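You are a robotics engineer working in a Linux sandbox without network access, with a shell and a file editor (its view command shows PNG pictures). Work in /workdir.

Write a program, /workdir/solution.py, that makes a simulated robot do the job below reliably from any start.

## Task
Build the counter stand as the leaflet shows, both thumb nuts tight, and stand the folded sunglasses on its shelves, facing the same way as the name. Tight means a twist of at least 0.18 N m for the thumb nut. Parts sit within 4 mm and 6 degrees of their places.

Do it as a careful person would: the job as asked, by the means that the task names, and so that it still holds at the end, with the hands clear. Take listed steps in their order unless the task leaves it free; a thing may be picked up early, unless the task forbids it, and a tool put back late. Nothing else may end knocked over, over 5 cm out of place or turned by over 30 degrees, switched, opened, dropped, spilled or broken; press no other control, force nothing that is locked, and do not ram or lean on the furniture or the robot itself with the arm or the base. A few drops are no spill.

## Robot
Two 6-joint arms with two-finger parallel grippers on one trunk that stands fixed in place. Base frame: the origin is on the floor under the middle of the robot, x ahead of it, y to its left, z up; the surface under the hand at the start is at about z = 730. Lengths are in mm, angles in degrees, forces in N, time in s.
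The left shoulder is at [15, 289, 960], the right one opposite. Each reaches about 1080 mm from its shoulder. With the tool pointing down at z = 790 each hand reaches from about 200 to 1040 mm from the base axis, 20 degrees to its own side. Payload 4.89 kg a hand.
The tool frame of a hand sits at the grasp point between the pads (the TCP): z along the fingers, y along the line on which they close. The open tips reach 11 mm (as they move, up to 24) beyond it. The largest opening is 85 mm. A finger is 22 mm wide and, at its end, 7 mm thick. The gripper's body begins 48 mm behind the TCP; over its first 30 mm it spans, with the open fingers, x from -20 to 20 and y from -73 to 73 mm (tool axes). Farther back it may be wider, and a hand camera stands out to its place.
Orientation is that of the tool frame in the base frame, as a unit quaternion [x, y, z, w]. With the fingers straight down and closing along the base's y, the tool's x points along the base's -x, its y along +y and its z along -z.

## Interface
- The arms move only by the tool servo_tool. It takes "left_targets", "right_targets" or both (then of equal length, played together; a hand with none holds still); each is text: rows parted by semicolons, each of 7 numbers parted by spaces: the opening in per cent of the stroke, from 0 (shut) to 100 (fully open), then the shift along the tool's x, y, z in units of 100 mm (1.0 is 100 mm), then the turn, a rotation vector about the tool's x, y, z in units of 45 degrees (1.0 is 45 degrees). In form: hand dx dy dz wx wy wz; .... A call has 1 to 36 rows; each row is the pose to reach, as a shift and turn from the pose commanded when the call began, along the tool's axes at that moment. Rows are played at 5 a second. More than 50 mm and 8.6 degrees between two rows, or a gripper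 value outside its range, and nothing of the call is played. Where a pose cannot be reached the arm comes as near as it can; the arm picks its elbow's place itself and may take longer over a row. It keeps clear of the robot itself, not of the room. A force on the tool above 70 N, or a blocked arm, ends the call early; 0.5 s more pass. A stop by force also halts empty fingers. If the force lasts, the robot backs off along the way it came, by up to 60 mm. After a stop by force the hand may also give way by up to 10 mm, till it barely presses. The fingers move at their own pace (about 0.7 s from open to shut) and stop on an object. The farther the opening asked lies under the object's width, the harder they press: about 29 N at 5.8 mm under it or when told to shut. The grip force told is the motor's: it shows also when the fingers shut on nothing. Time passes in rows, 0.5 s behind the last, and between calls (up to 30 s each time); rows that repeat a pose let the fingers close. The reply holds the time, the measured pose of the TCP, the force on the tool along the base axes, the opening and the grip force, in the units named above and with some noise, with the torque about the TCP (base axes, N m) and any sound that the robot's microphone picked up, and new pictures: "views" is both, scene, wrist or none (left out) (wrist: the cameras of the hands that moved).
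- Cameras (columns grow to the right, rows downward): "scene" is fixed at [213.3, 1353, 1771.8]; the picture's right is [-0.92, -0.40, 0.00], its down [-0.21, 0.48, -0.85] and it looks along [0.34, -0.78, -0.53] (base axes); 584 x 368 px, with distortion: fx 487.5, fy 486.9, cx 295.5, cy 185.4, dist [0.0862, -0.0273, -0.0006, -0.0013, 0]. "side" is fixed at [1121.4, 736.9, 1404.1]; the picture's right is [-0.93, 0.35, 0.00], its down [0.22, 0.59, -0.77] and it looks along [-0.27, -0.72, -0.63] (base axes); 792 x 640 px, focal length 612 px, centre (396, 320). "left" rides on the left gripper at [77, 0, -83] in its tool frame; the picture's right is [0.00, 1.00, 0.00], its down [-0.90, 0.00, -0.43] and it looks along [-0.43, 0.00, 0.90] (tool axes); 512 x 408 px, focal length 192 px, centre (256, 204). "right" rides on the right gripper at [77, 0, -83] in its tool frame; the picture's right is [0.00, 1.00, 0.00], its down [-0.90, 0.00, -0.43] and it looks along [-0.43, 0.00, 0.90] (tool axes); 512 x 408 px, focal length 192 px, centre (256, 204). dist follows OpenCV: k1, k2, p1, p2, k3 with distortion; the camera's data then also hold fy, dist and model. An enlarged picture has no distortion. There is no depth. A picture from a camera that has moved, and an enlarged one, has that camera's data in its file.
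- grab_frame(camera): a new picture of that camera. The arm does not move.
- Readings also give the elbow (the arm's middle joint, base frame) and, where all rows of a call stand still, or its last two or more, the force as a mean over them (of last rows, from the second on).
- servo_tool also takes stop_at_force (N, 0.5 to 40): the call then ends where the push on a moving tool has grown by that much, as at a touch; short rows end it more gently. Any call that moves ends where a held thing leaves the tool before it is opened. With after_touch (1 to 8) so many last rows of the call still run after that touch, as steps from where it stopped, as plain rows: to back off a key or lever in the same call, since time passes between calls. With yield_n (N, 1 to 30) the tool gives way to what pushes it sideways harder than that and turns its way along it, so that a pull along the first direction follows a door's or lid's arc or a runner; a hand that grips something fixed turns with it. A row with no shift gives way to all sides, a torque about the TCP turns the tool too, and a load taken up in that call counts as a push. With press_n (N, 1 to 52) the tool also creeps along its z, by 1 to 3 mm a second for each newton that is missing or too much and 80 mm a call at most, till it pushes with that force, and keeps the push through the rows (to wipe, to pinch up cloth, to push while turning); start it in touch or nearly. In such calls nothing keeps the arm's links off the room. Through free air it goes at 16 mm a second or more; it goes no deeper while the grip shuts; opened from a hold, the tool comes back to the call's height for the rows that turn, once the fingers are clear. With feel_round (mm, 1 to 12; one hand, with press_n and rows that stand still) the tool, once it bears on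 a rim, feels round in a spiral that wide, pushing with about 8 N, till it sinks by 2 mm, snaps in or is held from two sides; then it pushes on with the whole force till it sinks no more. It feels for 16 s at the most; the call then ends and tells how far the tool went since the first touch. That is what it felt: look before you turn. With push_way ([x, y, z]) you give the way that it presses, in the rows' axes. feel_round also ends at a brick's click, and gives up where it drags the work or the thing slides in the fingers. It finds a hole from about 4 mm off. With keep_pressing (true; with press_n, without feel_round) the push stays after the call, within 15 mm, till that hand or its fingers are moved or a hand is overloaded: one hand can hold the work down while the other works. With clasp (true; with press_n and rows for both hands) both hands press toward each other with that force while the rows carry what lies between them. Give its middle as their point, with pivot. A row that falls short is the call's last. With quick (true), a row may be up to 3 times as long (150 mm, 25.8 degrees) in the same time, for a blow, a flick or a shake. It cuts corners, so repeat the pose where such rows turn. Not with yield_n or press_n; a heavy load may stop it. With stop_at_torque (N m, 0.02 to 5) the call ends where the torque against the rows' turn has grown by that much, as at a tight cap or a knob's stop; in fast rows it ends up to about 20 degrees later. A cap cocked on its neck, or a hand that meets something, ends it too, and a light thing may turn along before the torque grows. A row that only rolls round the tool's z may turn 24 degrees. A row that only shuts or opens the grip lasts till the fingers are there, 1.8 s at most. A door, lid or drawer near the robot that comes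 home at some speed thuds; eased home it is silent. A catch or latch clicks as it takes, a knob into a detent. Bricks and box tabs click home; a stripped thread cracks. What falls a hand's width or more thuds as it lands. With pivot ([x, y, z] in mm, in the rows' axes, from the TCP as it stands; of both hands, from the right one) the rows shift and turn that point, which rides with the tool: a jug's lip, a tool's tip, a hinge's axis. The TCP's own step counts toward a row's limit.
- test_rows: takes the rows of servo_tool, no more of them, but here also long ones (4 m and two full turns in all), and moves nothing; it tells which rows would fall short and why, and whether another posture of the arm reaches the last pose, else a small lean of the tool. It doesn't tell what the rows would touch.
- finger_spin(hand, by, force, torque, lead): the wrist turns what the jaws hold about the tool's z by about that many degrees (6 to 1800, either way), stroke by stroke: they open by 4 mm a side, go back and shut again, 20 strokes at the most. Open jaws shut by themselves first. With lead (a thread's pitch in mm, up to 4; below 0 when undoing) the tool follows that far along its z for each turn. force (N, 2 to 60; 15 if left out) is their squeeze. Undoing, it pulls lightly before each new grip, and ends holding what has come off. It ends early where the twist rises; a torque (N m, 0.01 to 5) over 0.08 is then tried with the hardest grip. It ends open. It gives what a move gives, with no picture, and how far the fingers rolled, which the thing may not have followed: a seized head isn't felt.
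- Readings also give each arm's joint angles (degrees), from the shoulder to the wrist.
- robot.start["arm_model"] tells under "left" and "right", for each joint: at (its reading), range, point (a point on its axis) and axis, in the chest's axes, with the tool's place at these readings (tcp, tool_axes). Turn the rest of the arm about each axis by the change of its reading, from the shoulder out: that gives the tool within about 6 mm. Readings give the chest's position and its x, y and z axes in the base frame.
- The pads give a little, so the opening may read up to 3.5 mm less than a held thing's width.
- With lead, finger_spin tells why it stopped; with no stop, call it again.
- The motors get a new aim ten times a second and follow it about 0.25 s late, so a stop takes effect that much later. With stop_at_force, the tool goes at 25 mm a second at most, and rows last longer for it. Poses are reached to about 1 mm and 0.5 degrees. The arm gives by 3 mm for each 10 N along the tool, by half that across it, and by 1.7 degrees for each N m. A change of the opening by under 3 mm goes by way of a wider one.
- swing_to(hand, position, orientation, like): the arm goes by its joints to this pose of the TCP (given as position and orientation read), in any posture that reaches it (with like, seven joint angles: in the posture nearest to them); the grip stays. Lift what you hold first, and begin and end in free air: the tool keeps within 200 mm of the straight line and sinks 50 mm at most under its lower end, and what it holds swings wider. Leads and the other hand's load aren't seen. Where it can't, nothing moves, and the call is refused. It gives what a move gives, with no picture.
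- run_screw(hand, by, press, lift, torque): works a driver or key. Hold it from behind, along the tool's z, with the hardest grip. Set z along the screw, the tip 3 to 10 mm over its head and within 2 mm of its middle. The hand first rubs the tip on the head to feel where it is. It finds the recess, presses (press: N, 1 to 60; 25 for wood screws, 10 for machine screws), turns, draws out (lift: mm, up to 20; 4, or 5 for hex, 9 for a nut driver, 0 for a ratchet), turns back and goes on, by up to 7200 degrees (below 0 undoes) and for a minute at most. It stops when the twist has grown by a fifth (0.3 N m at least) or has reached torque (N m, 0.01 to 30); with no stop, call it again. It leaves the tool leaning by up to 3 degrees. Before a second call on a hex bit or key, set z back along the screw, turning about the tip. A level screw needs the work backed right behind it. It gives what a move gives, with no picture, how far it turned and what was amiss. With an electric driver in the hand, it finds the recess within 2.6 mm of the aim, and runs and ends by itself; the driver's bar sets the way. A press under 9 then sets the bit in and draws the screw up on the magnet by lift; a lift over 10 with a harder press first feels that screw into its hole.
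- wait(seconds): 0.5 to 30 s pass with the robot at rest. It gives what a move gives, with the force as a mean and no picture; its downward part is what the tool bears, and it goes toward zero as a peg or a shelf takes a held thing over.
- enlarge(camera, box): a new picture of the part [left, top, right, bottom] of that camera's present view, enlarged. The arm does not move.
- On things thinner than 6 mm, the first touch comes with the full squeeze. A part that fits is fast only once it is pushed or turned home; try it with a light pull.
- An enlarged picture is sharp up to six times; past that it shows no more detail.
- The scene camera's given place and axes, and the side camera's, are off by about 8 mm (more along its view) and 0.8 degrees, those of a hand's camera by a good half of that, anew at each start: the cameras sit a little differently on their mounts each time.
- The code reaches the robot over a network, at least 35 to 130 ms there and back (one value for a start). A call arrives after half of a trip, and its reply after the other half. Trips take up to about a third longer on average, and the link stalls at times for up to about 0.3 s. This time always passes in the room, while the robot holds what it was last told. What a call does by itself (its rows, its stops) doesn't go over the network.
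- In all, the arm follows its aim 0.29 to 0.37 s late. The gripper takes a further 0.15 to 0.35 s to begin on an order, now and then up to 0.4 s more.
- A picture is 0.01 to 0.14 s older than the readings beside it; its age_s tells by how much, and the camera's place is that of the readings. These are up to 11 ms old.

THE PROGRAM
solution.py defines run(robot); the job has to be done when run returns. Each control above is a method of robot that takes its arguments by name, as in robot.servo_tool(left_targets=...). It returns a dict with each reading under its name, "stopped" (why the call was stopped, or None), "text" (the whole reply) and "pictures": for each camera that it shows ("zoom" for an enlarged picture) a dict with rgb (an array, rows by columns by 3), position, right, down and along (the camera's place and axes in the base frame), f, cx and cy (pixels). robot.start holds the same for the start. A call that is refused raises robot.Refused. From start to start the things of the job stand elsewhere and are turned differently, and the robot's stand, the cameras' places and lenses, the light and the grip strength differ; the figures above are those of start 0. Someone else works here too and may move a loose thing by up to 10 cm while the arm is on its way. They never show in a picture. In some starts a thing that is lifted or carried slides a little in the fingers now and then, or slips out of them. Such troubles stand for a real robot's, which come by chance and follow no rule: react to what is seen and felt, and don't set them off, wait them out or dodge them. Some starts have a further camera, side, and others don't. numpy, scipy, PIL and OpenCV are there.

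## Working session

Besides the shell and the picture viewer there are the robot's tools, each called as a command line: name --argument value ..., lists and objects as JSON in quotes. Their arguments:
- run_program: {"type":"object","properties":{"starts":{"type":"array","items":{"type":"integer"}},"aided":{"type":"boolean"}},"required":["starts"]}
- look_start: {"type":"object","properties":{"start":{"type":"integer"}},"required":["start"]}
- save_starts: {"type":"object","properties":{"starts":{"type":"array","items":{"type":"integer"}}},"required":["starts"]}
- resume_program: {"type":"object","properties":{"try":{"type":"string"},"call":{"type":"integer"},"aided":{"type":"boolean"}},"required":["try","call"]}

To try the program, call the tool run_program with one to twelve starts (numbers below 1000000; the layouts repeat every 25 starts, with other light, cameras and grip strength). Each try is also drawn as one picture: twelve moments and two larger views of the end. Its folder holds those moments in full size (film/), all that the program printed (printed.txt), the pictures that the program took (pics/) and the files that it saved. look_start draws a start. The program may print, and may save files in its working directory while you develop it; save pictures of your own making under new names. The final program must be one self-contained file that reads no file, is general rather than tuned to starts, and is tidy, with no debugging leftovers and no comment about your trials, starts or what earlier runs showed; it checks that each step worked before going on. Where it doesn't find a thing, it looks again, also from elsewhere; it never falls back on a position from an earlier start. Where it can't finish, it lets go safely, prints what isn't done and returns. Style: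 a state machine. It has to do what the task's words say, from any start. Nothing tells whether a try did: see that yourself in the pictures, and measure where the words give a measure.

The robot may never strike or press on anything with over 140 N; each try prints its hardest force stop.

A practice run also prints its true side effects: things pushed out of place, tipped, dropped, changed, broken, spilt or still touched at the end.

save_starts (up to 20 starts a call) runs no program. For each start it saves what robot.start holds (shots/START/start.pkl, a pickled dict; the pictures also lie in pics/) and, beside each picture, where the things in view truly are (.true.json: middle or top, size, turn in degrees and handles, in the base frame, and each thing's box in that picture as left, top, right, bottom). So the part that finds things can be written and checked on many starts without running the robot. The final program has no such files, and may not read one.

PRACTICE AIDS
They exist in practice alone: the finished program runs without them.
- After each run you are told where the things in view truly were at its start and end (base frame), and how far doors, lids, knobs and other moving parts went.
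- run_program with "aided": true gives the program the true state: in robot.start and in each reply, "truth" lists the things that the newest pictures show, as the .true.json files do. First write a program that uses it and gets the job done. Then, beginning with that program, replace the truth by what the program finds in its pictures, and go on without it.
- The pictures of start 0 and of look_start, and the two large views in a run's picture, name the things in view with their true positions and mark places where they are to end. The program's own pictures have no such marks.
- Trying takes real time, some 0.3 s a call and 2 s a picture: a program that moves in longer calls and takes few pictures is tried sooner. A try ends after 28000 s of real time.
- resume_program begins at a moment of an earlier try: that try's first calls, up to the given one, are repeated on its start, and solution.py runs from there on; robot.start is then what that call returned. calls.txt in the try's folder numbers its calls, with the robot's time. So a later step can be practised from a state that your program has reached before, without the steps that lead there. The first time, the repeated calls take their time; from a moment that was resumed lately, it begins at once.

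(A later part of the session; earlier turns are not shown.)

```bash
cd /workdir/dev; cat > qlib.py <<'E'
import numpy as np, cv2, pickle, time
from scipy.spatial.transform import Rotation as Rot
np.set_printoptions(precision=2,suppress=True,linewidth=160)
UP=np.array([0,0,1.])
SIDE={'left':1,'right':-1}
def unit(v):
    v=np.asarray(v,float); return v/np.linalg.norm(v)
def rotv(v): return Rot.from_rotvec(np.radians(np.asarray(v,float))).as_matrix()
def rz(a): return rotv([0,0,a])
def logr(R): return np.degrees(Rot.from_matrix(R).as_rotvec())
def ik(h,p,R,flip=1):
    s=SIDE[h]; z=R[:,2]
    rel=p-242*z-np.array([60,420*s,960.])
    rho=np.hypot(rel[0],rel[1])
    if rho<140: return None
    phi=np.arctan2(rel[1],rel[0])+s*np.arcsin(134/rho)
    u=np.array([np.cos(phi),np.sin(phi),0]); n=np.array([-u[1],u[0],0])
    q5=flip*np.arccos(np.clip(-s*z@n,-1,1))
    t0=(z-(z@n)*n)/np.sin(q5)
    psi=np.arctan2(-t0[2],t0@u)
    d=np.sin(psi)*u+np.cos(psi)*UP
    w=rel-100*d; a,b=w@u,w[2]; L=np.hypot(a,b)
    c=(L*L-425**2-392**2)/(2*425*392)
    if abs(c)>1: return None
    q3=np.arccos(c); q1=np.arctan2(a,b)-np.arctan2(392*np.sin(q3),425+392*np.cos(q3))
    q4=q1+q3+np.pi/2-psi
    q6=np.arctan2(np.cross(-d,R[:,0])@(-s*z),-d@R[:,0])
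    q=np.degrees([-s*phi,q1,q3,q4,q5,q6]); q[3]=(q[3]+76)%360-76
    return q
def tool(az,tilt=0,roll=0):
    """z leans towards azimuth az by tilt; roll about own z (0: camera on near side)"""
    R0=np.array([[-1,0,0],[0,1,0],[0,0,-1.]])
    return rz(az)@rotv([0,-tilt,0])@R0@rz(roll)
CAM_P=np.array([77,0,-83.]); CAM_R=np.array([[0,1,0],[-.9027,0,-.4303],[-.4303,0,.9027]]).T
CAM_R=Rot.from_matrix(CAM_R).as_matrix()
def view_pose(target,dist,az,tilt,roll=0):
    Rc=tool(az,tilt,roll)@np.array([[0,1,0],[-1,0,0],[0,0,1.]]).T
    R=Rc@CAM_R.T
    c=np.asarray(target,float)-dist*Rc[:,2]
    return c-R@CAM_P,R
def project(pic,P):
    d=np.atleast_2d(P)-pic['position']
    z=d@pic['along']
    return np.c_[pic['cx']+pic['f']*(d@pic['right'])/z,pic['cy']+pic['f']*(d@pic['down'])/z]
class Bot:
    def __init__(s,robot):
        s.robot=robot; s.r=dict(robot.start); s.g={'left':100,'right':100}; s.pics=[]
        s.truth=robot.start.get('truth')
    def upd(s,r):
        s.r.update(r); s.last=r
        if r.get('stopped'): print('STOPPED',r['stopped'])
        return r
    def pose(s,h): return np.array(s.r[h+'_position']),Rot.from_quat(s.r[h+'_orientation']).as_matrix()
    def q(s,h): return np.array(s.r[h+'_joint angles'])[[0,1,3,4,5,6]]
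    def rows(s,h,poses,g=None):
        p0,R0=s.pose(h); g=s.g[h] if g is None else g; s.g[h]=g
        return '; '.join(' '.join(['%.2f'%g]+['%.5f'%v for v in np.r_[R0.T@(p-p0)/100,logr(R0.T@R)/45]]) for p,R in poses)
    def line(s,h,p,R,step=45,turn=8,g=None,hold=0,**kw):
        p=np.asarray(p,float)
        while True:
            p0,R0=s.pose(h); w=logr(R0.T@R)
            n=max(1,int(np.ceil(max(np.linalg.norm(p-p0)/step,np.linalg.norm(w)/turn))))
            poses=[(p0+(p-p0)*k/n,R0@rotv(w*k/n)) for k in range(1,n+1)]+[(p,R)]*hold
            r=s.upd(s.robot.servo_tool(**{h+'_targets':s.rows(h,poses[:36],g)},**kw))
            if len(poses)<=36 or r['stopped']: return r
    def jmove(s,h,p,R):
        q=ik(h,np.asarray(p,float),R)
        if q is None: print('unreachable',p); return None
        like=[q[0],q[1],0,*q[2:]]
        try:
            return s.upd(s.robot.swing_to(hand=h,position=[float(x) for x in p],orientation=[float(x) for x in Rot.from_matrix(R).as_quat()],like=[float(x) for x in like]))
        except s.robot.Refused as e:
            print('refused',e); return None
    def grip(s,h,g,n=1):
        p,R=s.pose(h); s.g[h]=g
        return s.upd(s.robot.servo_tool(**{h+'_targets':'; '.join(['%.2f 0 0 0 0 0 0'%g]*n)}))
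    def shot(s,h,tag=''):
        r=s.robot.grab_frame(camera=h); pic=r['pictures'][h]; pic['tag']=tag; pic['hand']=h
        if h in SIDE: pic['tcp']=s.pose(h)
        s.pics.append(pic); return pic
    def zoom(s,h,k,centre=(256,204),tag=''):
        w,hh=256/k,204/k
        c=[min(max(centre[0],w),512-w),min(max(centre[1],hh),408-hh)]
        r=s.robot.enlarge(camera=h,box=[int(round(x)) for x in (c[0]-w,c[1]-hh,c[0]+w,c[1]+hh)]); pic=r['pictures']['zoom']; pic['tag']=tag; pic['hand']=h; pic['tcp']=s.pose(h)
        s.pics.append(pic); return pic
    def save(s,name='pics.pkl'): pickle.dump(s.pics,open(name,'wb'))
E
cat > e1.py <<'E'
def run(robot):
    b=Bot(robot); h='left'
    print(robot.start.get('truth'))
    print(ik(h,*b.pose(h)),b.q(h)); print(ik('right',*b.pose('right')),b.q('right'))
    t=time.time()
    p,R=view_pose([1080,330,880],330,10,55)
    print(p,ik(h,p,R))
    r=b.line(h,p,R); print(r['text']); print(ik(h,*b.pose(h)),b.q(h))
    b.shot(h); b.zoom(h,1.6)
    for c in [(200,160),(312,160),(200,240),(312,240)]: b.zoom(h,3.5,c)
    b.shot('side')
    b.save()
E
cat qlib.py e1.py > ../solution.py
```

```text
(no output)
```

run_program --starts '[0]' --aided true

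```text
start 0: the program ran to its end; ended at 3 s after 8 calls; force stops 0; side effects: none; picture: runs/005_start0/film.png
truly, at the start (base frame, mm): concrete foot middle [832.0, -104.0, 748.0], turned 71.0 degrees; short maple post middle [733.0, 236.0, 787.0], turned -86.0 degrees; small shelf middle [760.0, -460.0, 740.0], turned 105.0 degrees; sample sunglasses middle [639.0, -13.0, 752.0], turned -98.0 degrees; long maple post middle [740.0, 146.0, 814.0], turned -86.0 degrees; small shelf middle [949.0, -441.0, 740.0], turned -92.0 degrees; sample sunglasses middle [677.0, -167.0, 751.0], turned -90.0 degrees; grooved upright middle [808.0, 241.0, 825.0], turned -86.0 degrees; grooved upright middle [815.0, 152.0, 825.0], turned 94.0 degrees; mirror panel middle [890.0, 202.0, 801.0], turned -86.0 degrees; name board middle [1116.0, -389.0, 746.0], turned -117.0 degrees; thumb nut middle [637.0, -238.0, 738.0], turned -61.0 degrees; thumb nut middle [654.0, -422.0, 738.0], turned -154.0 degrees; orange sample sunglasses left temple middle [648.0, -11.0, 757.0], turned to 88.0 degrees (shut 88.0, open 0.0); orange sample sunglasses right temple middle [652.0, -19.0, 757.0], turned to 87.6 degrees (shut 88.0, open 0.0); drilled block middle [808.0, 196.0, 743.0], turned -86.0 degrees
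truly, at the end (base frame, mm): concrete foot middle [832.0, -104.0, 748.0], turned 71.0 degrees; short maple post middle [733.0, 236.0, 787.0], turned -86.0 degrees; small shelf middle [760.0, -460.0, 740.0], turned 105.0 degrees; sample sunglasses middle [639.0, -13.0, 752.0], turned -98.0 degrees; long maple post middle [740.0, 146.0, 814.0], turned -86.0 degrees; small shelf middle [949.0, -441.0, 740.0], turned -92.0 degrees; sample sunglasses middle [677.0, -167.0, 751.0], turned -90.0 degrees; grooved upright middle [808.0, 241.0, 825.0], turned -86.0 degrees; grooved upright middle [815.0, 152.0, 825.0], turned 94.0 degrees; mirror panel middle [890.0, 202.0, 801.0], turned -86.0 degrees; name board middle [1116.0, -389.0, 746.0], turned -117.0 degrees; thumb nut middle [637.0, -238.0, 738.0], turned -61.0 degrees; thumb nut middle [654.0, -422.0, 738.0], turned -154.0 degrees; leaflet middle [1103.0, 265.0, 863.0], turned -94.0 degrees; drilled block middle [808.0, 196.0, 743.0], turned -86.0 degrees; white sample sunglasses right temple middle [691.0, -171.0, 756.0], turned to 87.6 degrees (shut 88.0, open 0.0)
truly, parts that move: orange sample sunglasses left temple turns from 88 (shut) to 0 (open) degrees: 88 at the start, 88 to 88 on the way, 88 at the end; orange sample sunglasses right temple turns from 88 (shut) to 0 (open) degrees: 87.6 at the start, 87.6 to 87.6 on the way, 87.6 at the end; white sample sunglasses right temple turns from 88 (shut) to 0 (open) degrees: 87.6 at the start, 87.6 to 87.6 on the way, 87.6 at the end
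0, 825.0], 'size': [18.0, 18.0, 178.0], 'yaw': -86.0, 'tilt': 0, 'foot_top_z': [736.0, 914.0]}, {'name': 'grooved upright', 'centre': [815.0, 152.0, 825.0], 'size': [18.0, 18.0, 178.0], 'yaw': 94.0, 'tilt': 0, 'foot_top_z': [736.0, 914.0]}, {'name': 'mirror panel', 'centre': [890.0, 202.0, 801.0], 'size': [117.0, 4.0, 130.0], 'yaw': -86.0, 'tilt': 3, 'foot_top_z': [736.0, 866.0]}, {'name': 'name board', 'centre': [1116.0, -389.0, 746.0], 'size': [160.0, 28.0, 32.0], 'yaw': -117.0, 'tilt': 0, 'foot_top_z': [730.0, 762.0]}, {'name': 'thumb nut', 'centre': [637.0, -238.0, 738.0], 'size': [28.0, 28.0, 16.0], 'yaw': -61.0, 'tilt': 0, 'foot_top_z': [730.0, 746.0]}, {'name': 'thumb nut', 'centre': [654.0, -422.0, 738.0], 'size': [28.0, 28.0, 16.0], 'yaw': -154.0, 'tilt': 0, 'foot_top_z': [730.0, 746.0]}, {'name': 'orange sample sunglasses left temple', 'centre': [648.0, -11.0, 757.0], 'handles': [[648.0, -5.0, 763.0]], 'moves': 'turns', 'axis': [0.0, 0.0, -1.0], 'pivot': [655.0, 54.0, 763.0], 'now': 88.0, 'shut_open': [88.0, 0.0]}, {'name': 'orange sample sunglasses right temple', 'centre': [652.0, -19.0, 757.0], 'handles': [[651.0, -24.0, 763.0]], 'moves': 'turns', 'axis': [0.0, 0.0, 1.0], 'pivot': [640.0, -83.0, 763.0], 'now': 87.6, 'shut_open': [88.0, 0.0]}, {'name': 'drilled block', 'centre': [808.0, 196.0, 743.0], 'size': [160.0, 204.0, 26.0], 'yaw': -86.0, 'tilt': 0, 'foot_top_z': [730.0, 756.0]}]
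[ 18.97  12.6   96.21 108.81  90.    18.97] [ 19.   12.6  96.2 108.8  90.   19. ]
[-14.96   5.69 100.6  106.28  90.   -14.96] [-15.    5.7 100.6 106.3  90.  -15. ]
[ 920.04  301.8  1034.98] [  0.38  40.17  62.78 132.06  95.09   9.06]
t: 2.8
left_position: [918.3, 300.3, 1033.8]
left_orientation: [-0.087, 0.964, 0.022, 0.251]
left_force: [0.2, -0.3, 0.4]
left_torque: [0.0, 0.01, -0.01]
left_gripper_width: 85.1
left_finger_force: 0.1
left_joint angles: [0.5, 40.1, 0.0, 62.9, 131.7, 95.1, 9.4]
left_elbow: [333.7, 410.8, 1286.1]
right_position: [595.3, -424.4, 1031.1]
right_orientation: [0.0, 1.0, 0.0, 0.0]
right_force: [-0.4, -0.7, -0.5]
right_torque: [0.02, -0.02, 0.02]
right_gripper_width: 85.2
right_finger_force: 0.0
right_joint angles: [-15.0, 5.7, 0.0, 100.6, 106.3, 90.0, -15.0]
right_elbow: [101.0, -423.5, 1383.1]
left joints allow a turn about the tool's z of: [180.0, -160.0]
chest position: [0.1, 0.1, 959.9]
chest axes: [[1.0, 0.0, 0.0001], [0.0, 1.0, 0.0], [-0.0001, 0.0, 1.0]]
[  0.5   40.1   62.9  131.75  95.18   9.49] [  0.5  40.1  62.9 131.7  95.1   9.4]
```

```bash
cd /workdir; ls runs runs/*/pics | tail -30
```

```text
005_zoom.json
005_zoom.png
006_scene.json
006_scene.png
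007_zoom.json
007_zoom.png

runs/005_start0/pics:
000_left.json
000_left.png
000_right.json
000_right.png
000_scene.json
000_scene.png
000_side.json
000_side.png
002_left.json
002_left.png
003_zoom.json
003_zoom.png
004_zoom.json
004_zoom.png
005_zoom.json
005_zoom.png
006_zoom.json
006_zoom.png
007_zoom.json
007_zoom.png
008_side.json
008_side.png
```

View /workdir/runs/005_start0/pics/003_zoom.png

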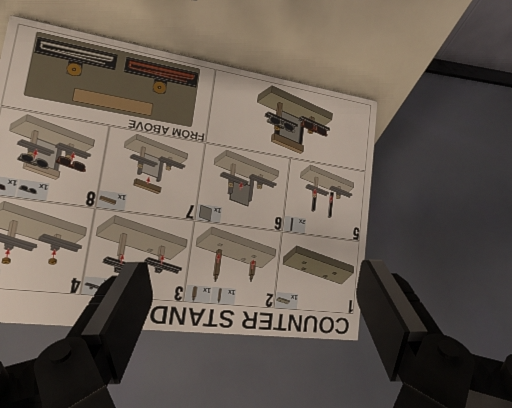

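```bash
cd /workdir; ls runs/005_start0; python3 -c "
import cv2,numpy as np
I=[cv2.imread(f'runs/005_start0/pics/00{i}_zoom.png') for i in (4,5,6,7)]
cv2.imwrite('/tmp/m.png',np.vstack([np.hstack(I[:2]),np.hstack(I[2:])]))
"; cat runs/005_start0/pics/00[2-7]*.json
```

```text
calls.txt
film
film.png
pics
pics.pkl
printed.txt
solution.py
{"position": [812.4, 281.6, 1069.0], "right": [-0.1779, 0.9841, -0.0019], "down": [0.5683, 0.1043, 0.8161], "along": [0.8033, 0.1441, -0.5779], "f": 191.8, "cx": 256.0, "cy": 204.0, "age_s": 0.035}{"position": [812.4, 281.5, 1068.8], "right": [-0.1779, 0.9841, -0.0019], "down": [0.5674, 0.1042, 0.8168], "along": [0.804, 0.1442, -0.5769], "f": 305.8, "cx": 256.0, "cy": 204.0, "age_s": 0.025}{"position": [812.3, 281.4, 1068.8], "right": [-0.1779, 0.984, -0.0022], "down": [0.5666, 0.1043, 0.8174], "along": [0.8046, 0.1441, -0.5761], "f": 672.8, "cx": 452.4, "cy": 358.3, "age_s": 0.028}{"position": [812.2, 281.3, 1068.9], "right": [-0.1778, 0.984, -0.0022], "down": [0.5661, 0.1041, 0.8177], "along": [0.8049, 0.1441, -0.5756], "f": 672.8, "cx": 59.6, "cy": 358.3, "age_s": 0.042}{"position": [812.2, 281.4, 1068.8], "right": [-0.1779, 0.984, -0.0022], "down": [0.5661, 0.1041, 0.8177], "along": [0.805, 0.1441, -0.5756], "f": 672.8, "cx": 452.4, "cy": 77.8, "age_s": 0.022}{"position": [812.2, 281.3, 1068.7], "right": [-0.1779, 0.984, -0.0022], "down": [0.566, 0.1041, 0.8178], "along": [0.805, 0.1442, -0.5755], "f": 672.8, "cx": 59.6, "cy": 77.8, "age_s": 0.035}
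```

View /tmp/m.png

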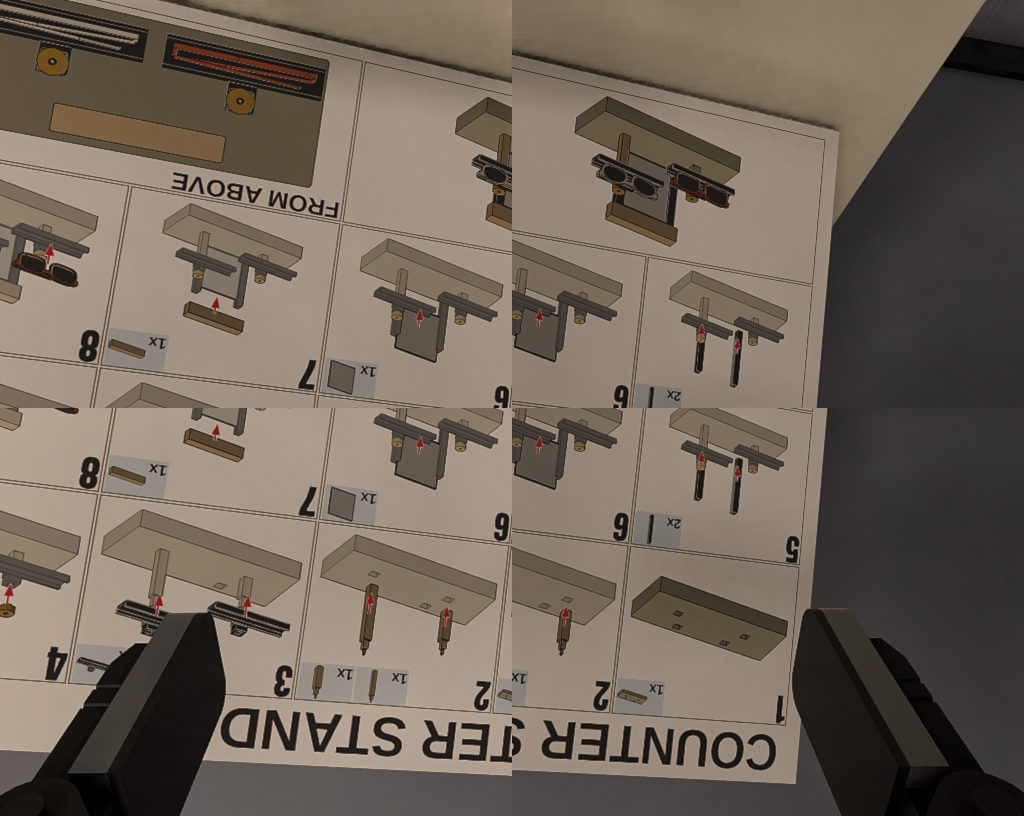

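```bash
cd /workdir/dev; cat > e2.py <<'E'
def run(robot):
    b=Bot(robot)
    def look(h,tag,t,d,az,tilt,roll,ks):
        p,R=view_pose(t,d,az,tilt,roll)
        q=ik(h,p,R)
        print(tag,p,q)
        if q is None: return
        p0,R0=b.pose(h)
        if p0[2]<960: b.line(h,[p0[0],p0[1],960],R0)
        if b.jmove(h,[p[0],p[1],max(p[2],960)],R) is None: return
        b.line(h,p,R,hold=4)
        for k in ks:
            b.zoom(h,k,tag=tag) if k>1 else b.shot(h,tag)
    h='right'
    look(h,'foot',[832,-104,766],260,20,0,0,[1,1.5])
    look(h,'foot',[832,-104,766],260,20,15,90,[1.5])
    look(h,'foot',[832,-104,766],260,20,15,-90,[1.5])
    look(h,'foot',[832,-104,766],280,20,40,0,[1.5])
    look(h,'foot',[832,-104,766],260,20,25,160,[1.5])
    look(h,'shelf',[760,-460,740],190,15,0,0,[2.5])
    look(h,'shelf',[760,-460,740],220,15,50,0,[2.8])
    look(h,'shelf',[760,-460,740],220,100,55,0,[4])
    look(h,'shelf2',[949,-441,740],220,0,50,0,[2.8])
    look(h,'nut',[654,-422,738],180,0,0,0,[6])
    look(h,'nut',[654,-422,738],220,0,62,0,[6])
    look(h,'white',[677,-167,751],190,0,0,0,[2.5])
    look(h,'white',[677,-167,751],220,0,55,0,[3])
    look(h,'white',[677,-167,751],240,85,55,0,[5])
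    look(h,'orange',[639,-13,751],190,-8,0,0,[2.5])
    look(h,'orange',[639,-13,751],220,-8,55,0,[3])
    look(h,'board',[1116,-389,746],260,-27,60,0,[3])
    look(h,'board',[1116,-389,746],260,20,50,0,[3])
    b.jmove(h,[500,-420,1030],tool(0))
    h='left'
    look(h,'block',[800,196,830],300,4,0,0,[1,2])
    look(h,'block',[740,196,830],260,4,60,0,[2])
    look(h,'short',[733,236,815],200,4,65,0,[6])
    look(h,'upr',[808,241,914],190,4,0,0,[6])
    look(h,'upr',[815,152,914],190,4,0,0,[6])
    look(h,'upr',[815,152,850],260,-70,55,0,[3])
    look(h,'mirror',[890,202,820],260,-60,45,0,[2.5])
    b.save()
E
cat qlib.py e2.py > ../solution.py
```

```text
(no output)
```

run_program --starts '[0]'

```text
start 0: the program ran to its end; ended at 121 s after 80 calls; force stops 0; side effects: none; picture: runs/006_start0/film.png
truly, at the start (base frame, mm): concrete foot middle [832.0, -104.0, 748.0], turned 71.0 degrees; short maple post middle [733.0, 236.0, 787.0], turned -86.0 degrees; small shelf middle [760.0, -460.0, 740.0], turned 105.0 degrees; sample sunglasses middle [639.0, -13.0, 752.0], turned -98.0 degrees; long maple post middle [740.0, 146.0, 814.0], turned -86.0 degrees; small shelf middle [949.0, -441.0, 740.0], turned -92.0 degrees; sample sunglasses middle [677.0, -167.0, 751.0], turned -90.0 degrees; grooved upright middle [808.0, 241.0, 825.0], turned -86.0 degrees; grooved upright middle [815.0, 152.0, 825.0], turned 94.0 degrees; mirror panel middle [890.0, 202.0, 801.0], turned -86.0 degrees; name board middle [1116.0, -389.0, 746.0], turned -117.0 degrees; thumb nut middle [637.0, -238.0, 738.0], turned -61.0 degrees; thumb nut middle [654.0, -422.0, 738.0], turned -154.0 degrees; orange sample sunglasses left temple middle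 [648.0, -11.0, 757.0], turned to 88.0 degrees (shut 88.0, open 0.0); orange sample sunglasses right temple middle [652.0, -19.0, 757.0], turned to 87.6 degrees (shut 88.0, open 0.0); drilled block middle [808.0, 196.0, 743.0], turned -86.0 degrees
truly, at the end (base frame, mm): concrete foot middle [832.0, -104.0, 748.0], turned 71.0 degrees; short maple post middle [733.0, 236.0, 787.0], turned -86.0 degrees; small shelf middle [760.0, -460.0, 740.0], turned 105.0 degrees; sample sunglasses middle [639.0, -13.0, 752.0], turned -98.0 degrees; long maple post middle [740.0, 146.0, 814.0], turned -86.0 degrees; small shelf middle [949.0, -441.0, 740.0], turned -92.0 degrees; sample sunglasses middle [677.0, -167.0, 751.0], turned -90.0 degrees; grooved upright middle [808.0, 241.0, 825.0], turned -86.0 degrees; grooved upright middle [815.0, 152.0, 825.0], turned 94.0 degrees; mirror panel middle [890.0, 202.0, 801.0], turned -86.0 degrees; name board middle [1116.0, -389.0, 746.0], turned -117.0 degrees; thumb nut middle [637.0, -238.0, 738.0], turned -61.0 degrees; thumb nut middle [654.0, -422.0, 738.0], turned -154.0 degrees; drilled block middle [808.0, 196.0, 743.0], turned -86.0 degrees; leaflet middle [1103.0, 265.0, 863.0], turned -94.0 degrees; orange sample sunglasses left temple middle [648.0, -11.0, 757.0], turned to 88.0 degrees (shut 88.0, open 0.0)
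truly, parts that move: orange sample sunglasses left temple turns from 88 (shut) to 0 (open) degrees: 88 at the start, 88 to 88 on the way, 88 at the end; orange sample sunglasses right temple turns from 88 (shut) to 0 (open) degrees: 87.6 at the start, 87.6 to 87.6 on the way, 87.6 at the end; white sample sunglasses right temple turns from 88 (shut) to 0 (open) degrees: 87.6 at the start, 87.6 to 87.6 on the way, 87.6 at the end; white sample sunglasses left temple turns from 88 (shut) to 0 (open) degrees: 88 at the start, 88 to 88 on the way, 88 at the end
foot [863.75 -92.44 917.94] None
foot [ 806.6  -149.2   912.77] [  1.54  40.98  74.21 120.78  61.17  69.56]
foot [783.49 -85.7  912.77] [ 22.85  43.68  71.57 128.92 116.19 -86.94]
foot [ 752.47 -132.95  919.44] [ 11.52  33.39  84.93 132.68  87.88  -8.21]
foot [ 748.57 -146.67  890.29] [  4.69  36.98 109.06 192.56  70.16 151.23]
shelf [ 792.64 -451.25  821.94] [ -9.55  56.72  50.04  83.32 100.3  -22.41]
shelf [ 698.15 -476.57  837.84] [-22.84  27.88 114.75 162.43  75.25 -35.26]
shelf [ 772.56 -531.22  831.89] [ -27.36   47.01   69.48   97.53   66.95 -131.26]
shelf2 [ 884.97 -441.    837.84] [-12.31  46.41  80.56 150.98  84.92 -11.23]
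nut [ 687.79 -422.    809.94] [-10.71  43.24  77.23  95.38  94.58  -9.68]
nut [ 571.02 -422.    820.39] [-21.73  25.69 143.27 203.48  77.28 -17.76]
white [ 710.79 -167.    832.94] [ 8.84 50.34 60.16 85.27 86.21  7.99]
white [ 604.68 -167.    842.89] [ 15.03  26.11 122.92 177.69  97.34  13.15]
white [ 669.27 -255.36  854.36] [ -8.51  27.88 105.09 130.99  60.55 -94.03]
orange [672.46 -17.7  832.94] [18.98 52.98 55.67 85.64 78.74 24.68]
orange [567.39  -2.94 842.89] [ 34.79  32.33 108.51 163.41 109.55  38.85]
refused it found no way there; nothing moved
board [1013.81 -336.93  851.24] [  0.78  64.51  47.09 142.91 105.31  23.46]
board [1027.04 -421.38  869.55] [-11.17  65.51  36.69 123.51  77.6  -28.83]
block [ 833.71  198.36 1021.94] None
block [625.59 188.   935.24] [ 13.6   16.81 120.25 170.31  99.86  14.64]
short [664.12 231.18 884.48] [  8.11  26.35 121.66 186.89  97.67   9.4 ]
upr [841.71 243.36 995.94] None
upr [848.71 154.36 995.94] None
upr [779.06 250.75 964.83] [ -6.53  30.06  84.91 122.48  61.37 -74.61]
mirror [848.23 274.35 951.34] [ -4.49  39.28  69.26 117.21  72.45 -63.15]
```

```bash
cd /workdir; cat > dev/mont.py <<'E'
import sys,pickle,cv2,numpy as np
def mont(ims,cols,name='/tmp/m.png'):
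    H=max(i.shape[0] for i in ims); W=max(i.shape[1] for i in ims)
    ims=[cv2.copyMakeBorder(i,0,H-i.shape[0],0,W-i.shape[1],0) for i in ims]
    while len(ims)%cols: ims.append(np.zeros_like(ims[0]))
    cv2.imwrite(name,np.vstack([np.hstack(ims[i:i+cols]) for i in range(0,len(ims),cols)]))
if __name__=='__main__':
    P=pickle.load(open(sys.argv[1],'rb')); idx=eval(sys.argv[2]); cols=int(sys.argv[3]); g=float(sys.argv[4]) if len(sys.argv)>4 else 1
    ims=[]
    for i in idx:
        im=(255*(P[i]['rgb'][:,:,::-1]/255.)**g).astype(np.uint8).copy(); cv2.putText(im,f"{i} {P[i].get('tag','')}",(5,18),0,.6,(0,255,255),1); ims.append(im)
    mont(ims,cols)
E
R=$(ls -d runs/* | tail -1); cat $R/printed.txt; python3 dev/mont.py $R/pics.pkl 'range(0,12)' 3 0.7
```

```text
foot [863.75 -92.44 917.94] None
foot [ 806.6  -149.2   912.77] [  1.54  40.98  74.21 120.78  61.17  69.56]
foot [783.49 -85.7  912.77] [ 22.85  43.68  71.57 128.92 116.19 -86.94]
foot [ 752.47 -132.95  919.44] [ 11.52  33.39  84.93 132.68  87.88  -8.21]
foot [ 748.57 -146.67  890.29] [  4.69  36.98 109.06 192.56  70.16 151.23]
shelf [ 792.64 -451.25  821.94] [ -9.55  56.72  50.04  83.32 100.3  -22.41]
shelf [ 698.15 -476.57  837.84] [-22.84  27.88 114.75 162.43  75.25 -35.26]
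shelf [ 772.56 -531.22  831.89] [ -27.36   47.01   69.48   97.53   66.95 -131.26]
shelf2 [ 884.97 -441.    837.84] [-12.31  46.41  80.56 150.98  84.92 -11.23]
nut [ 687.79 -422.    809.94] [-10.71  43.24  77.23  95.38  94.58  -9.68]
nut [ 571.02 -422.    820.39] [-21.73  25.69 143.27 203.48  77.28 -17.76]
white [ 710.79 -167.    832.94] [ 8.84 50.34 60.16 85.27 86.21  7.99]
white [ 604.68 -167.    842.89] [ 15.03  26.11 122.92 177.69  97.34  13.15]
white [ 669.27 -255.36  854.36] [ -8.51  27.88 105.09 130.99  60.55 -94.03]
orange [672.46 -17.7  832.94] [18.98 52.98 55.67 85.64 78.74 24.68]
orange [567.39  -2.94 842.89] [ 34.79  32.33 108.51 163.41 109.55  38.85]
refused it found no way there; nothing moved
board [1013.81 -336.93  851.24] [  0.78  64.51  47.09 142.91 105.31  23.46]
board [1027.04 -421.38  869.55] [-11.17  65.51  36.69 123.51  77.6  -28.83]
block [ 833.71  198.36 1021.94] None
block [625.59 188.   935.24] [ 13.6   16.81 120.25 170.31  99.86  14.64]
short [664.12 231.18 884.48] [  8.11  26.35 121.66 186.89  97.67   9.4 ]
upr [841.71 243.36 995.94] None
upr [848.71 154.36 995.94] None
upr [779.06 250.75 964.83] [ -6.53  30.06  84.91 122.48  61.37 -74.61]
mirror [848.23 274.35 951.34] [ -4.49  39.28  69.26 117.21  72.45 -63.15]
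```

View /tmp/m.png

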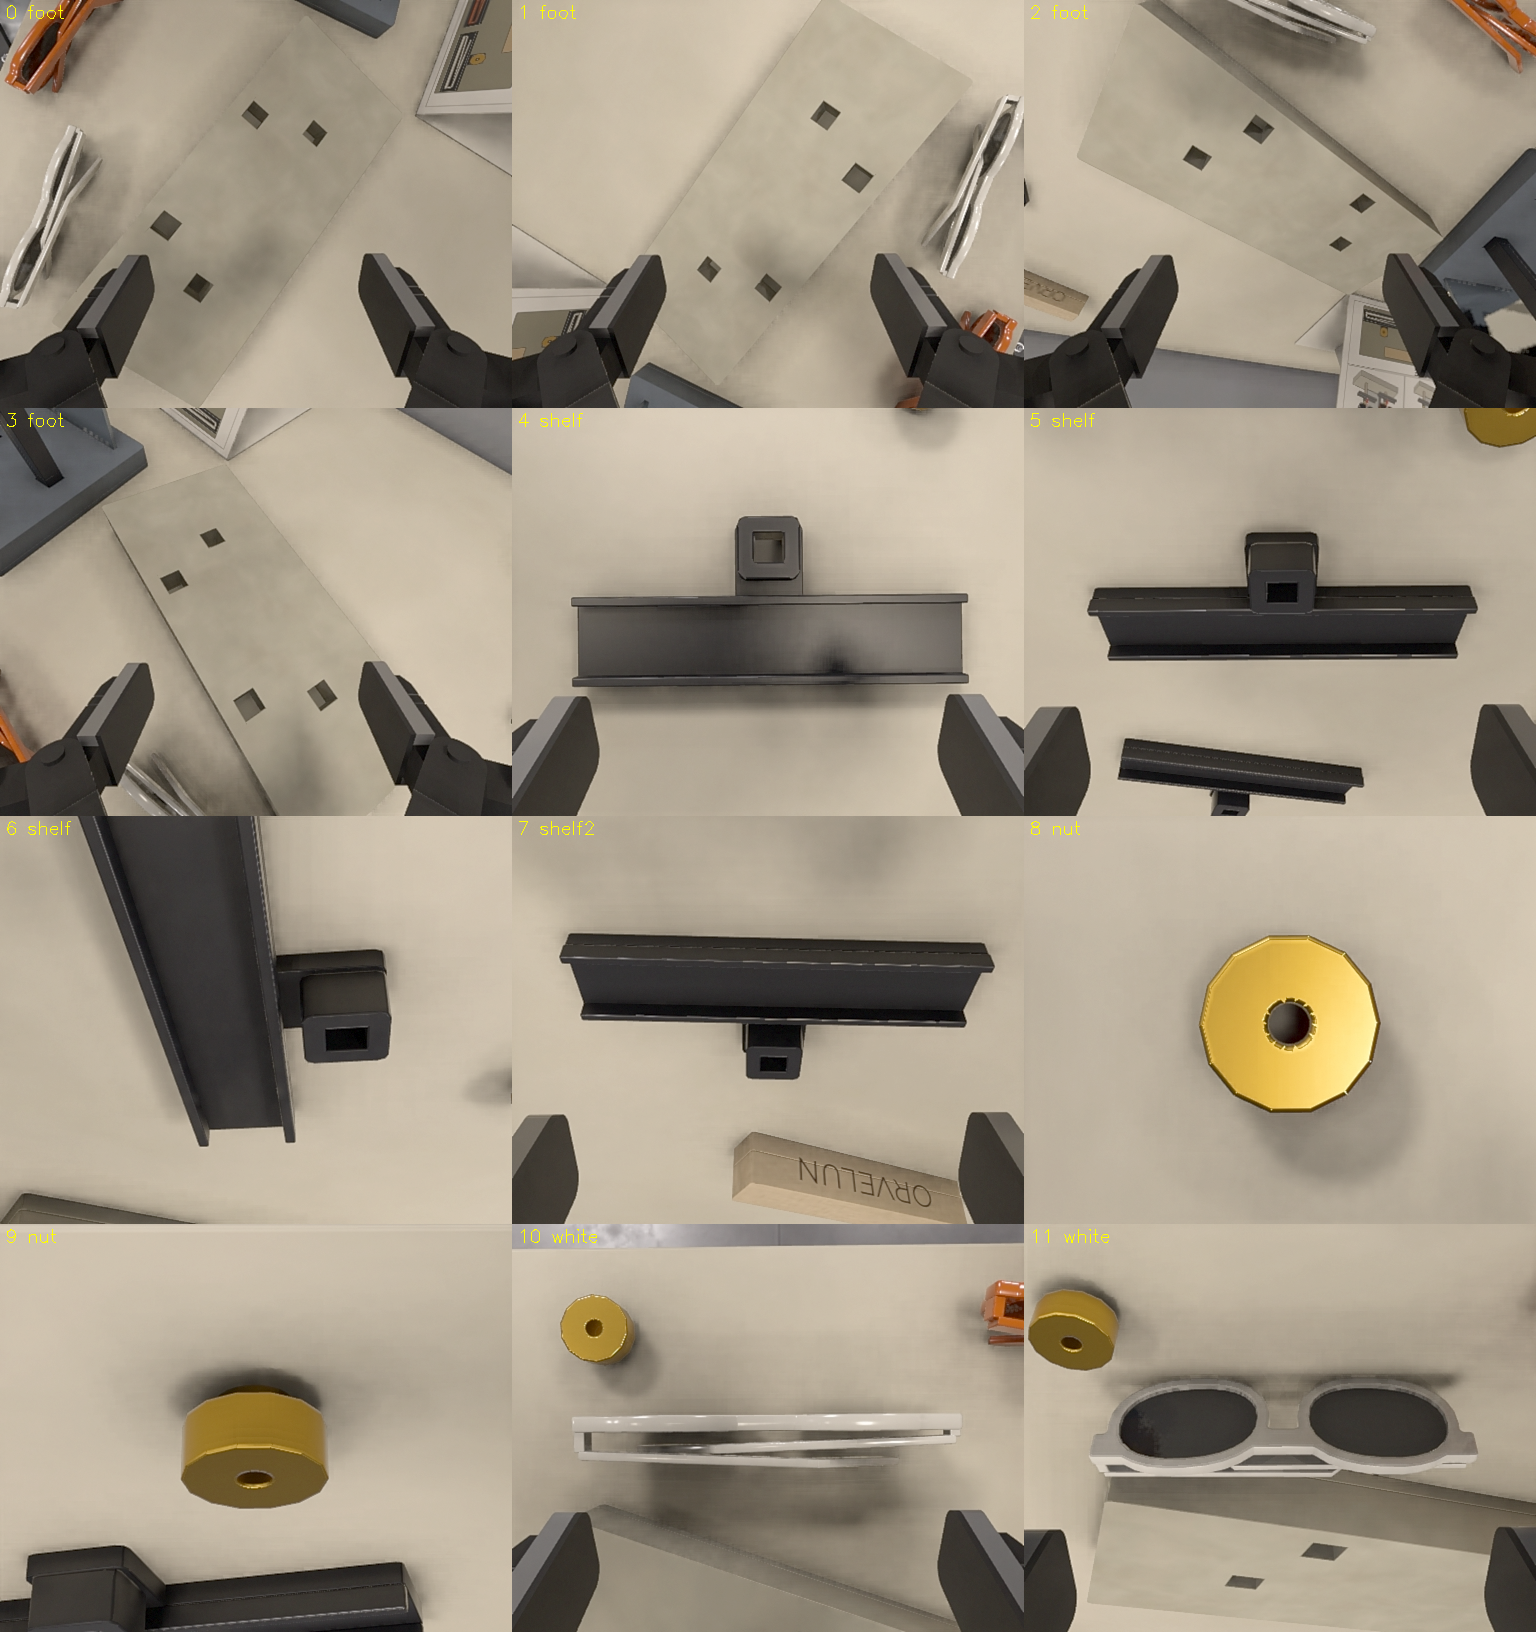

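```bash
cd /workdir; R=$(ls -d runs/* | tail -1); python3 dev/mont.py $R/pics.pkl 'range(12,20)' 3 0.7
```

```text
(no output)
```

View /tmp/m.png

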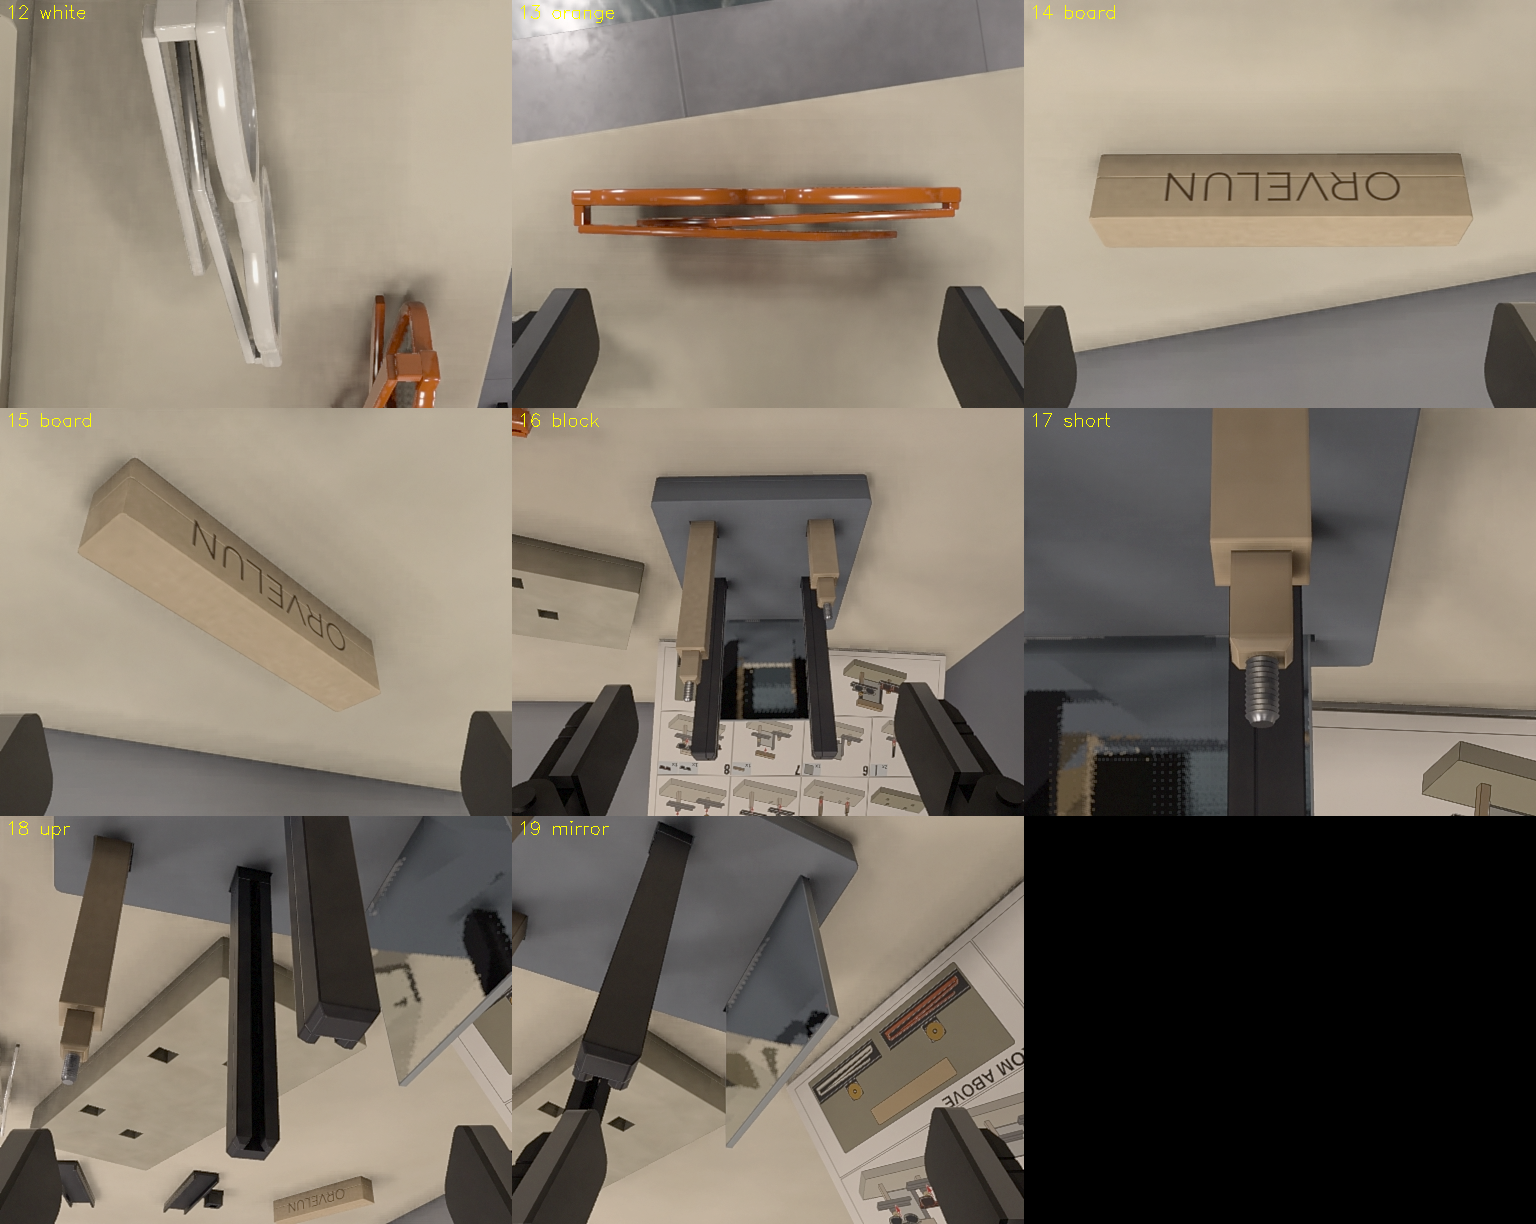

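```bash
cd /workdir/dev; cat > meas.py <<'E'
from qlib import *
from scipy.optimize import least_squares
from scipy.ndimage import map_coordinates
def campose(pic,d):
    Rc=np.c_[pic['right'],pic['down'],pic['along']]; Rc=Rot.from_matrix(Rc).as_matrix()
    return np.array(pic['position'])+Rc@d[:3], Rc@rotv(d[3:6])
def proj(pic,d,P):
    c,Rc=campose(pic,d); X=(np.atleast_2d(P)-c)@Rc
    k=1+(d[6] if len(d)>6 else 0)
    return X[:,:2]/X[:,2:]*pic['f']*k+[pic['cx'],pic['cy']]+OFF
OFF=np.array([-.5,-.5])
def backproj(pic,d,uv,z):
    c,Rc=campose(pic,d); r=Rc@np.r_[(np.array(uv)-OFF-[pic['cx'],pic['cy']])/pic['f'],1]
    return c+r*(z-c[2])/r[2]
def gray(pic):
    if 'g' not in pic: pic['g']=cv2.GaussianBlur(pic['rgb'].astype(np.float32),(0,0),.6)
    return pic['g']
def search(pic,uv,n,r,pol=0):
    s=np.arange(-r-1,r+1.01,.5); t=np.c_[-n[:,1],n[:,0]]
    prof=0
    for k in(-1,0,1):
        P=uv[:,None]+n[:,None]*s[None,:,None]+k*t[:,None]
        prof=prof+cv2.remap(gray(pic),P[...,0].astype(np.float32),P[...,1].astype(np.float32),cv2.INTER_LINEAR,borderMode=cv2.BORDER_REPLICATE)/3
    g=prof[:,2:]-prof[:,:-2]; s=s[1:-1]
    m=np.linalg.norm(g,axis=2) if pol==0 else np.maximum(pol*g.sum(2)/1.73,0)
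    w=m*np.exp(-.5*(s/r)**2)
    i=np.clip(w[:,1:-1].argmax(1)+1,1,len(s)-2); a=np.arange(len(uv))
    den=m[a,i-1]-2*m[a,i]+m[a,i+1]
    off=np.clip(np.where(den<-1e-6,.5*(m[a,i-1]-m[a,i+1])/np.minimum(den,-1e-6),0),-1,1)
    return s[i]+off*.5,m[a,i]
def draw(pic,d,segs,k=2,g=.7):
    im=cv2.resize((255*(pic['rgb'][:,:,::-1]/255.)**g).astype(np.uint8),None,fx=k,fy=k,interpolation=cv2.INTER_CUBIC)
    for A,B in segs:
        a,b=(proj(pic,d,np.array([A,B]))+.5)*k-.5
        if np.abs(np.r_[a,b]).max()<1e4: cv2.line(im,tuple(np.round(a*16).astype(int)),tuple(np.round(b*16).astype(int)),(0,255,0),1,cv2.LINE_AA,4)
    return im
def fit(pics,segf,x0,free,radii=(10,6,4,3,2,2),pol=0,ns=8,minm=6):
    """x: dict name->value ; segf(x,pic)-> array (n,2,3); x['d0..6']"""
    x=dict(x0); D=lambda x:np.array([x.get('d%d'%i,0) for i in range(7)])
    ts=(np.arange(ns)+1)/(ns+1)
    def pts(x,pic):
        S=np.array(segf(x,pic)); return (S[:,None,0]*(1-ts)[None,:,None]+S[:,None,1]*ts[None,:,None]).reshape(-1,3),np.repeat(S[:,1]-S[:,0],ns,0)
    for r in radii:
        obs=[]
        for pic in pics:
            P,T=pts(x,pic); uv=proj(pic,D(x),P); t=proj(pic,D(x),P+T*1e-3)-uv; t/=np.linalg.norm(t,axis=1)[:,None]; n=np.c_[t[:,1],-t[:,0]]
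            o,m=search(pic,uv,n,r,pol); ok=(m>minm)&(uv>3).all(1)&(uv<[508,404]).all(1)
            obs.append((ok,uv+n*o[:,None],n))
        def res(v):
            y=dict(x); y.update(zip(free,v))
            return np.concatenate([((proj(p,D(y),pts(y,p)[0])-q)*n).sum(1)[ok] for p,(ok,q,n) in zip(pics,obs)])
        s=least_squares(res,[x.get(k,0.) for k in free],loss='cauchy',f_scale=max(.3,r/5),diff_step=None,x_scale='jac')
        x.update(zip(free,s.x))
    e=res(s.x); sig=1.48*np.median(abs(e)); cov=np.linalg.pinv(s.jac.T@s.jac)*sig**2
    print('n',len(e),'sigma',round(sig,3),' '.join(f'{k}={x[k]:.3f}({np.sqrt(cov[i,i]):.3f})' for i,k in enumerate(free)))
    return x,D(x)
def rect(cx,cy,z,w,h):
    C=[(cx-w/2,cy-h/2,z),(cx+w/2,cy-h/2,z),(cx+w/2,cy+h/2,z),(cx-w/2,cy+h/2,z)]
    return [(C[i],C[(i+1)%4]) for i in range(4)]
def place(S,x,p=''):
    return np.array(S,float)@rz(x[p+'yaw']).T+[x[p+'x'],x[p+'y'],x.get(p+'z',0)]
E
cat > m1.py <<'E'
from meas import *
import meas
from mont import mont
P=pickle.load(open('../runs/006_start0/pics.pkl','rb'))
d=np.zeros(6)
for uv in [(255,114),(315,133),(166,225),(199,287)]:
    w=backproj(P[0],d,uv,766); print(w,(w-[832,-104,766])@rz(71))
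def segs(x,pic):
    S=[]
    for sg in(-1,1):
        S+=rect(sg*x['a'],x['ya'],0,x['s'],x['s'])+rect(sg*x['b'],x['yb'],0,x['s2'],x['s2'])
    return place(S,x)
x=dict(x=832,y=-104,z=766,yaw=71,a=58,ya=35,b=85,yb=-15,s=19,s2=19)
mont([draw(p,d,segs(x,p),1) for p in P[:4]],2)
E
python3 m1.py
```

```text
[805.67 -28.18 766.  ] [63.12 49.58  0.  ]
[865.82 -20.71 766.  ] [89.76 -4.86  0.  ]
[ 766.95 -146.49  766.  ] [-61.36  47.67   0.  ]
[ 810.4  -187.77  766.  ] [-86.24  -6.85   0.  ]
```

```bash
cd /workdir/dev; cat > m1.py <<'E'
from meas import *
import meas
from mont import mont
P=pickle.load(open('../runs/006_start0/pics.pkl','rb'))
def segs(x,pic):
    S=[]
    for sg in(-1,1):
        S+=rect(sg*x['a'],x['ya'],0,x['s'],x['s'])+rect(sg*x['b'],x['yb'],0,x['s2'],x['s2'])
    return place(S,x)
x=dict(x=832,y=-104,z=766,yaw=71,a=62,ya=48,b=88,yb=-6,s=19,s2=19)
DD=['d%d'%i for i in range(6)]
x,d=fit(P[:4],segs,x,['x','y','yaw','d3','d4','d5'],radii=(8,6,5),pol=0)
x,d=fit(P[:4],segs,x,['x','y','yaw','a','b','yb','s','s2']+DD,radii=(4,3,2,2),pol=0)
x,d=fit(P[:4],segs,x,['x','y','z','yaw','a','b','yb','s','s2']+DD,radii=(2,2),pol=0)
y,d2=fit(P[:4],segs,x,['x','y','z','yaw','a','b','yb','s','s2','d6']+DD,radii=(2,2),pol=0)
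def outline(x,pic): return place(rect(x['ox'],x['oy'],0,x['L'],x['W']),x)
x.update(ox=0,oy=0,L=340,W=140)
x,d=fit(P[:4],outline,x,['ox','oy','L','W'],radii=(4,3,2,2),ns=40,minm=2)
mont([draw(p,d,np.r_[segs(x,p),outline(x,p)],2)[100:750,100:924] for p in P[:4]],2)
pickle.dump(x,open('cal0.pkl','wb'))
E
python3 m1.py
```

```text
n 512 sigma 0.528 x=831.801(0.037) y=-104.673(0.041) yaw=71.619(0.173) d3=-0.398(0.008) d4=-0.122(0.008) d5=-0.009(0.171)
n 512 sigma 0.12 x=829.900(0.125) y=-103.921(0.046) yaw=70.819(0.058) a=64.719(0.173) b=91.809(0.244) yb=-8.333(0.149) s=19.166(0.052) s2=19.085(0.054) d0=0.317(0.090) d1=0.694(0.088) d2=-10.640(0.716) d3=-0.242(0.018) d4=-0.190(0.019) d5=0.803(0.059)
n 512 sigma 0.112 x=830.845(0.141) y=-104.151(0.044) z=765.545(0.047) yaw=71.116(0.059) a=63.611(0.182) b=90.268(0.255) yb=-7.411(0.154) s=18.850(0.054) s2=18.762(0.055) d0=0.324(0.080) d1=0.805(0.080) d2=-5.691(0.776) d3=-0.216(0.017) d4=-0.194(0.017) d5=0.504(0.059)
n 512 sigma 0.115 x=830.868(0.147) y=-104.171(0.048) z=765.525(0.049) yaw=71.068(0.068) a=63.588(0.189) b=90.214(0.267) yb=-7.384(0.161) s=18.848(0.056) s2=18.752(0.058) d6=0.004(0.003) d0=0.306(0.083) d1=0.792(0.083) d2=-6.569(0.945) d3=-0.217(0.017) d4=-0.189(0.018) d5=0.549(0.067)
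n 572 sigma 0.341 ox=0.386(0.035) oy=-1.551(0.034) L=349.459(0.071) W=144.153(0.067)
```

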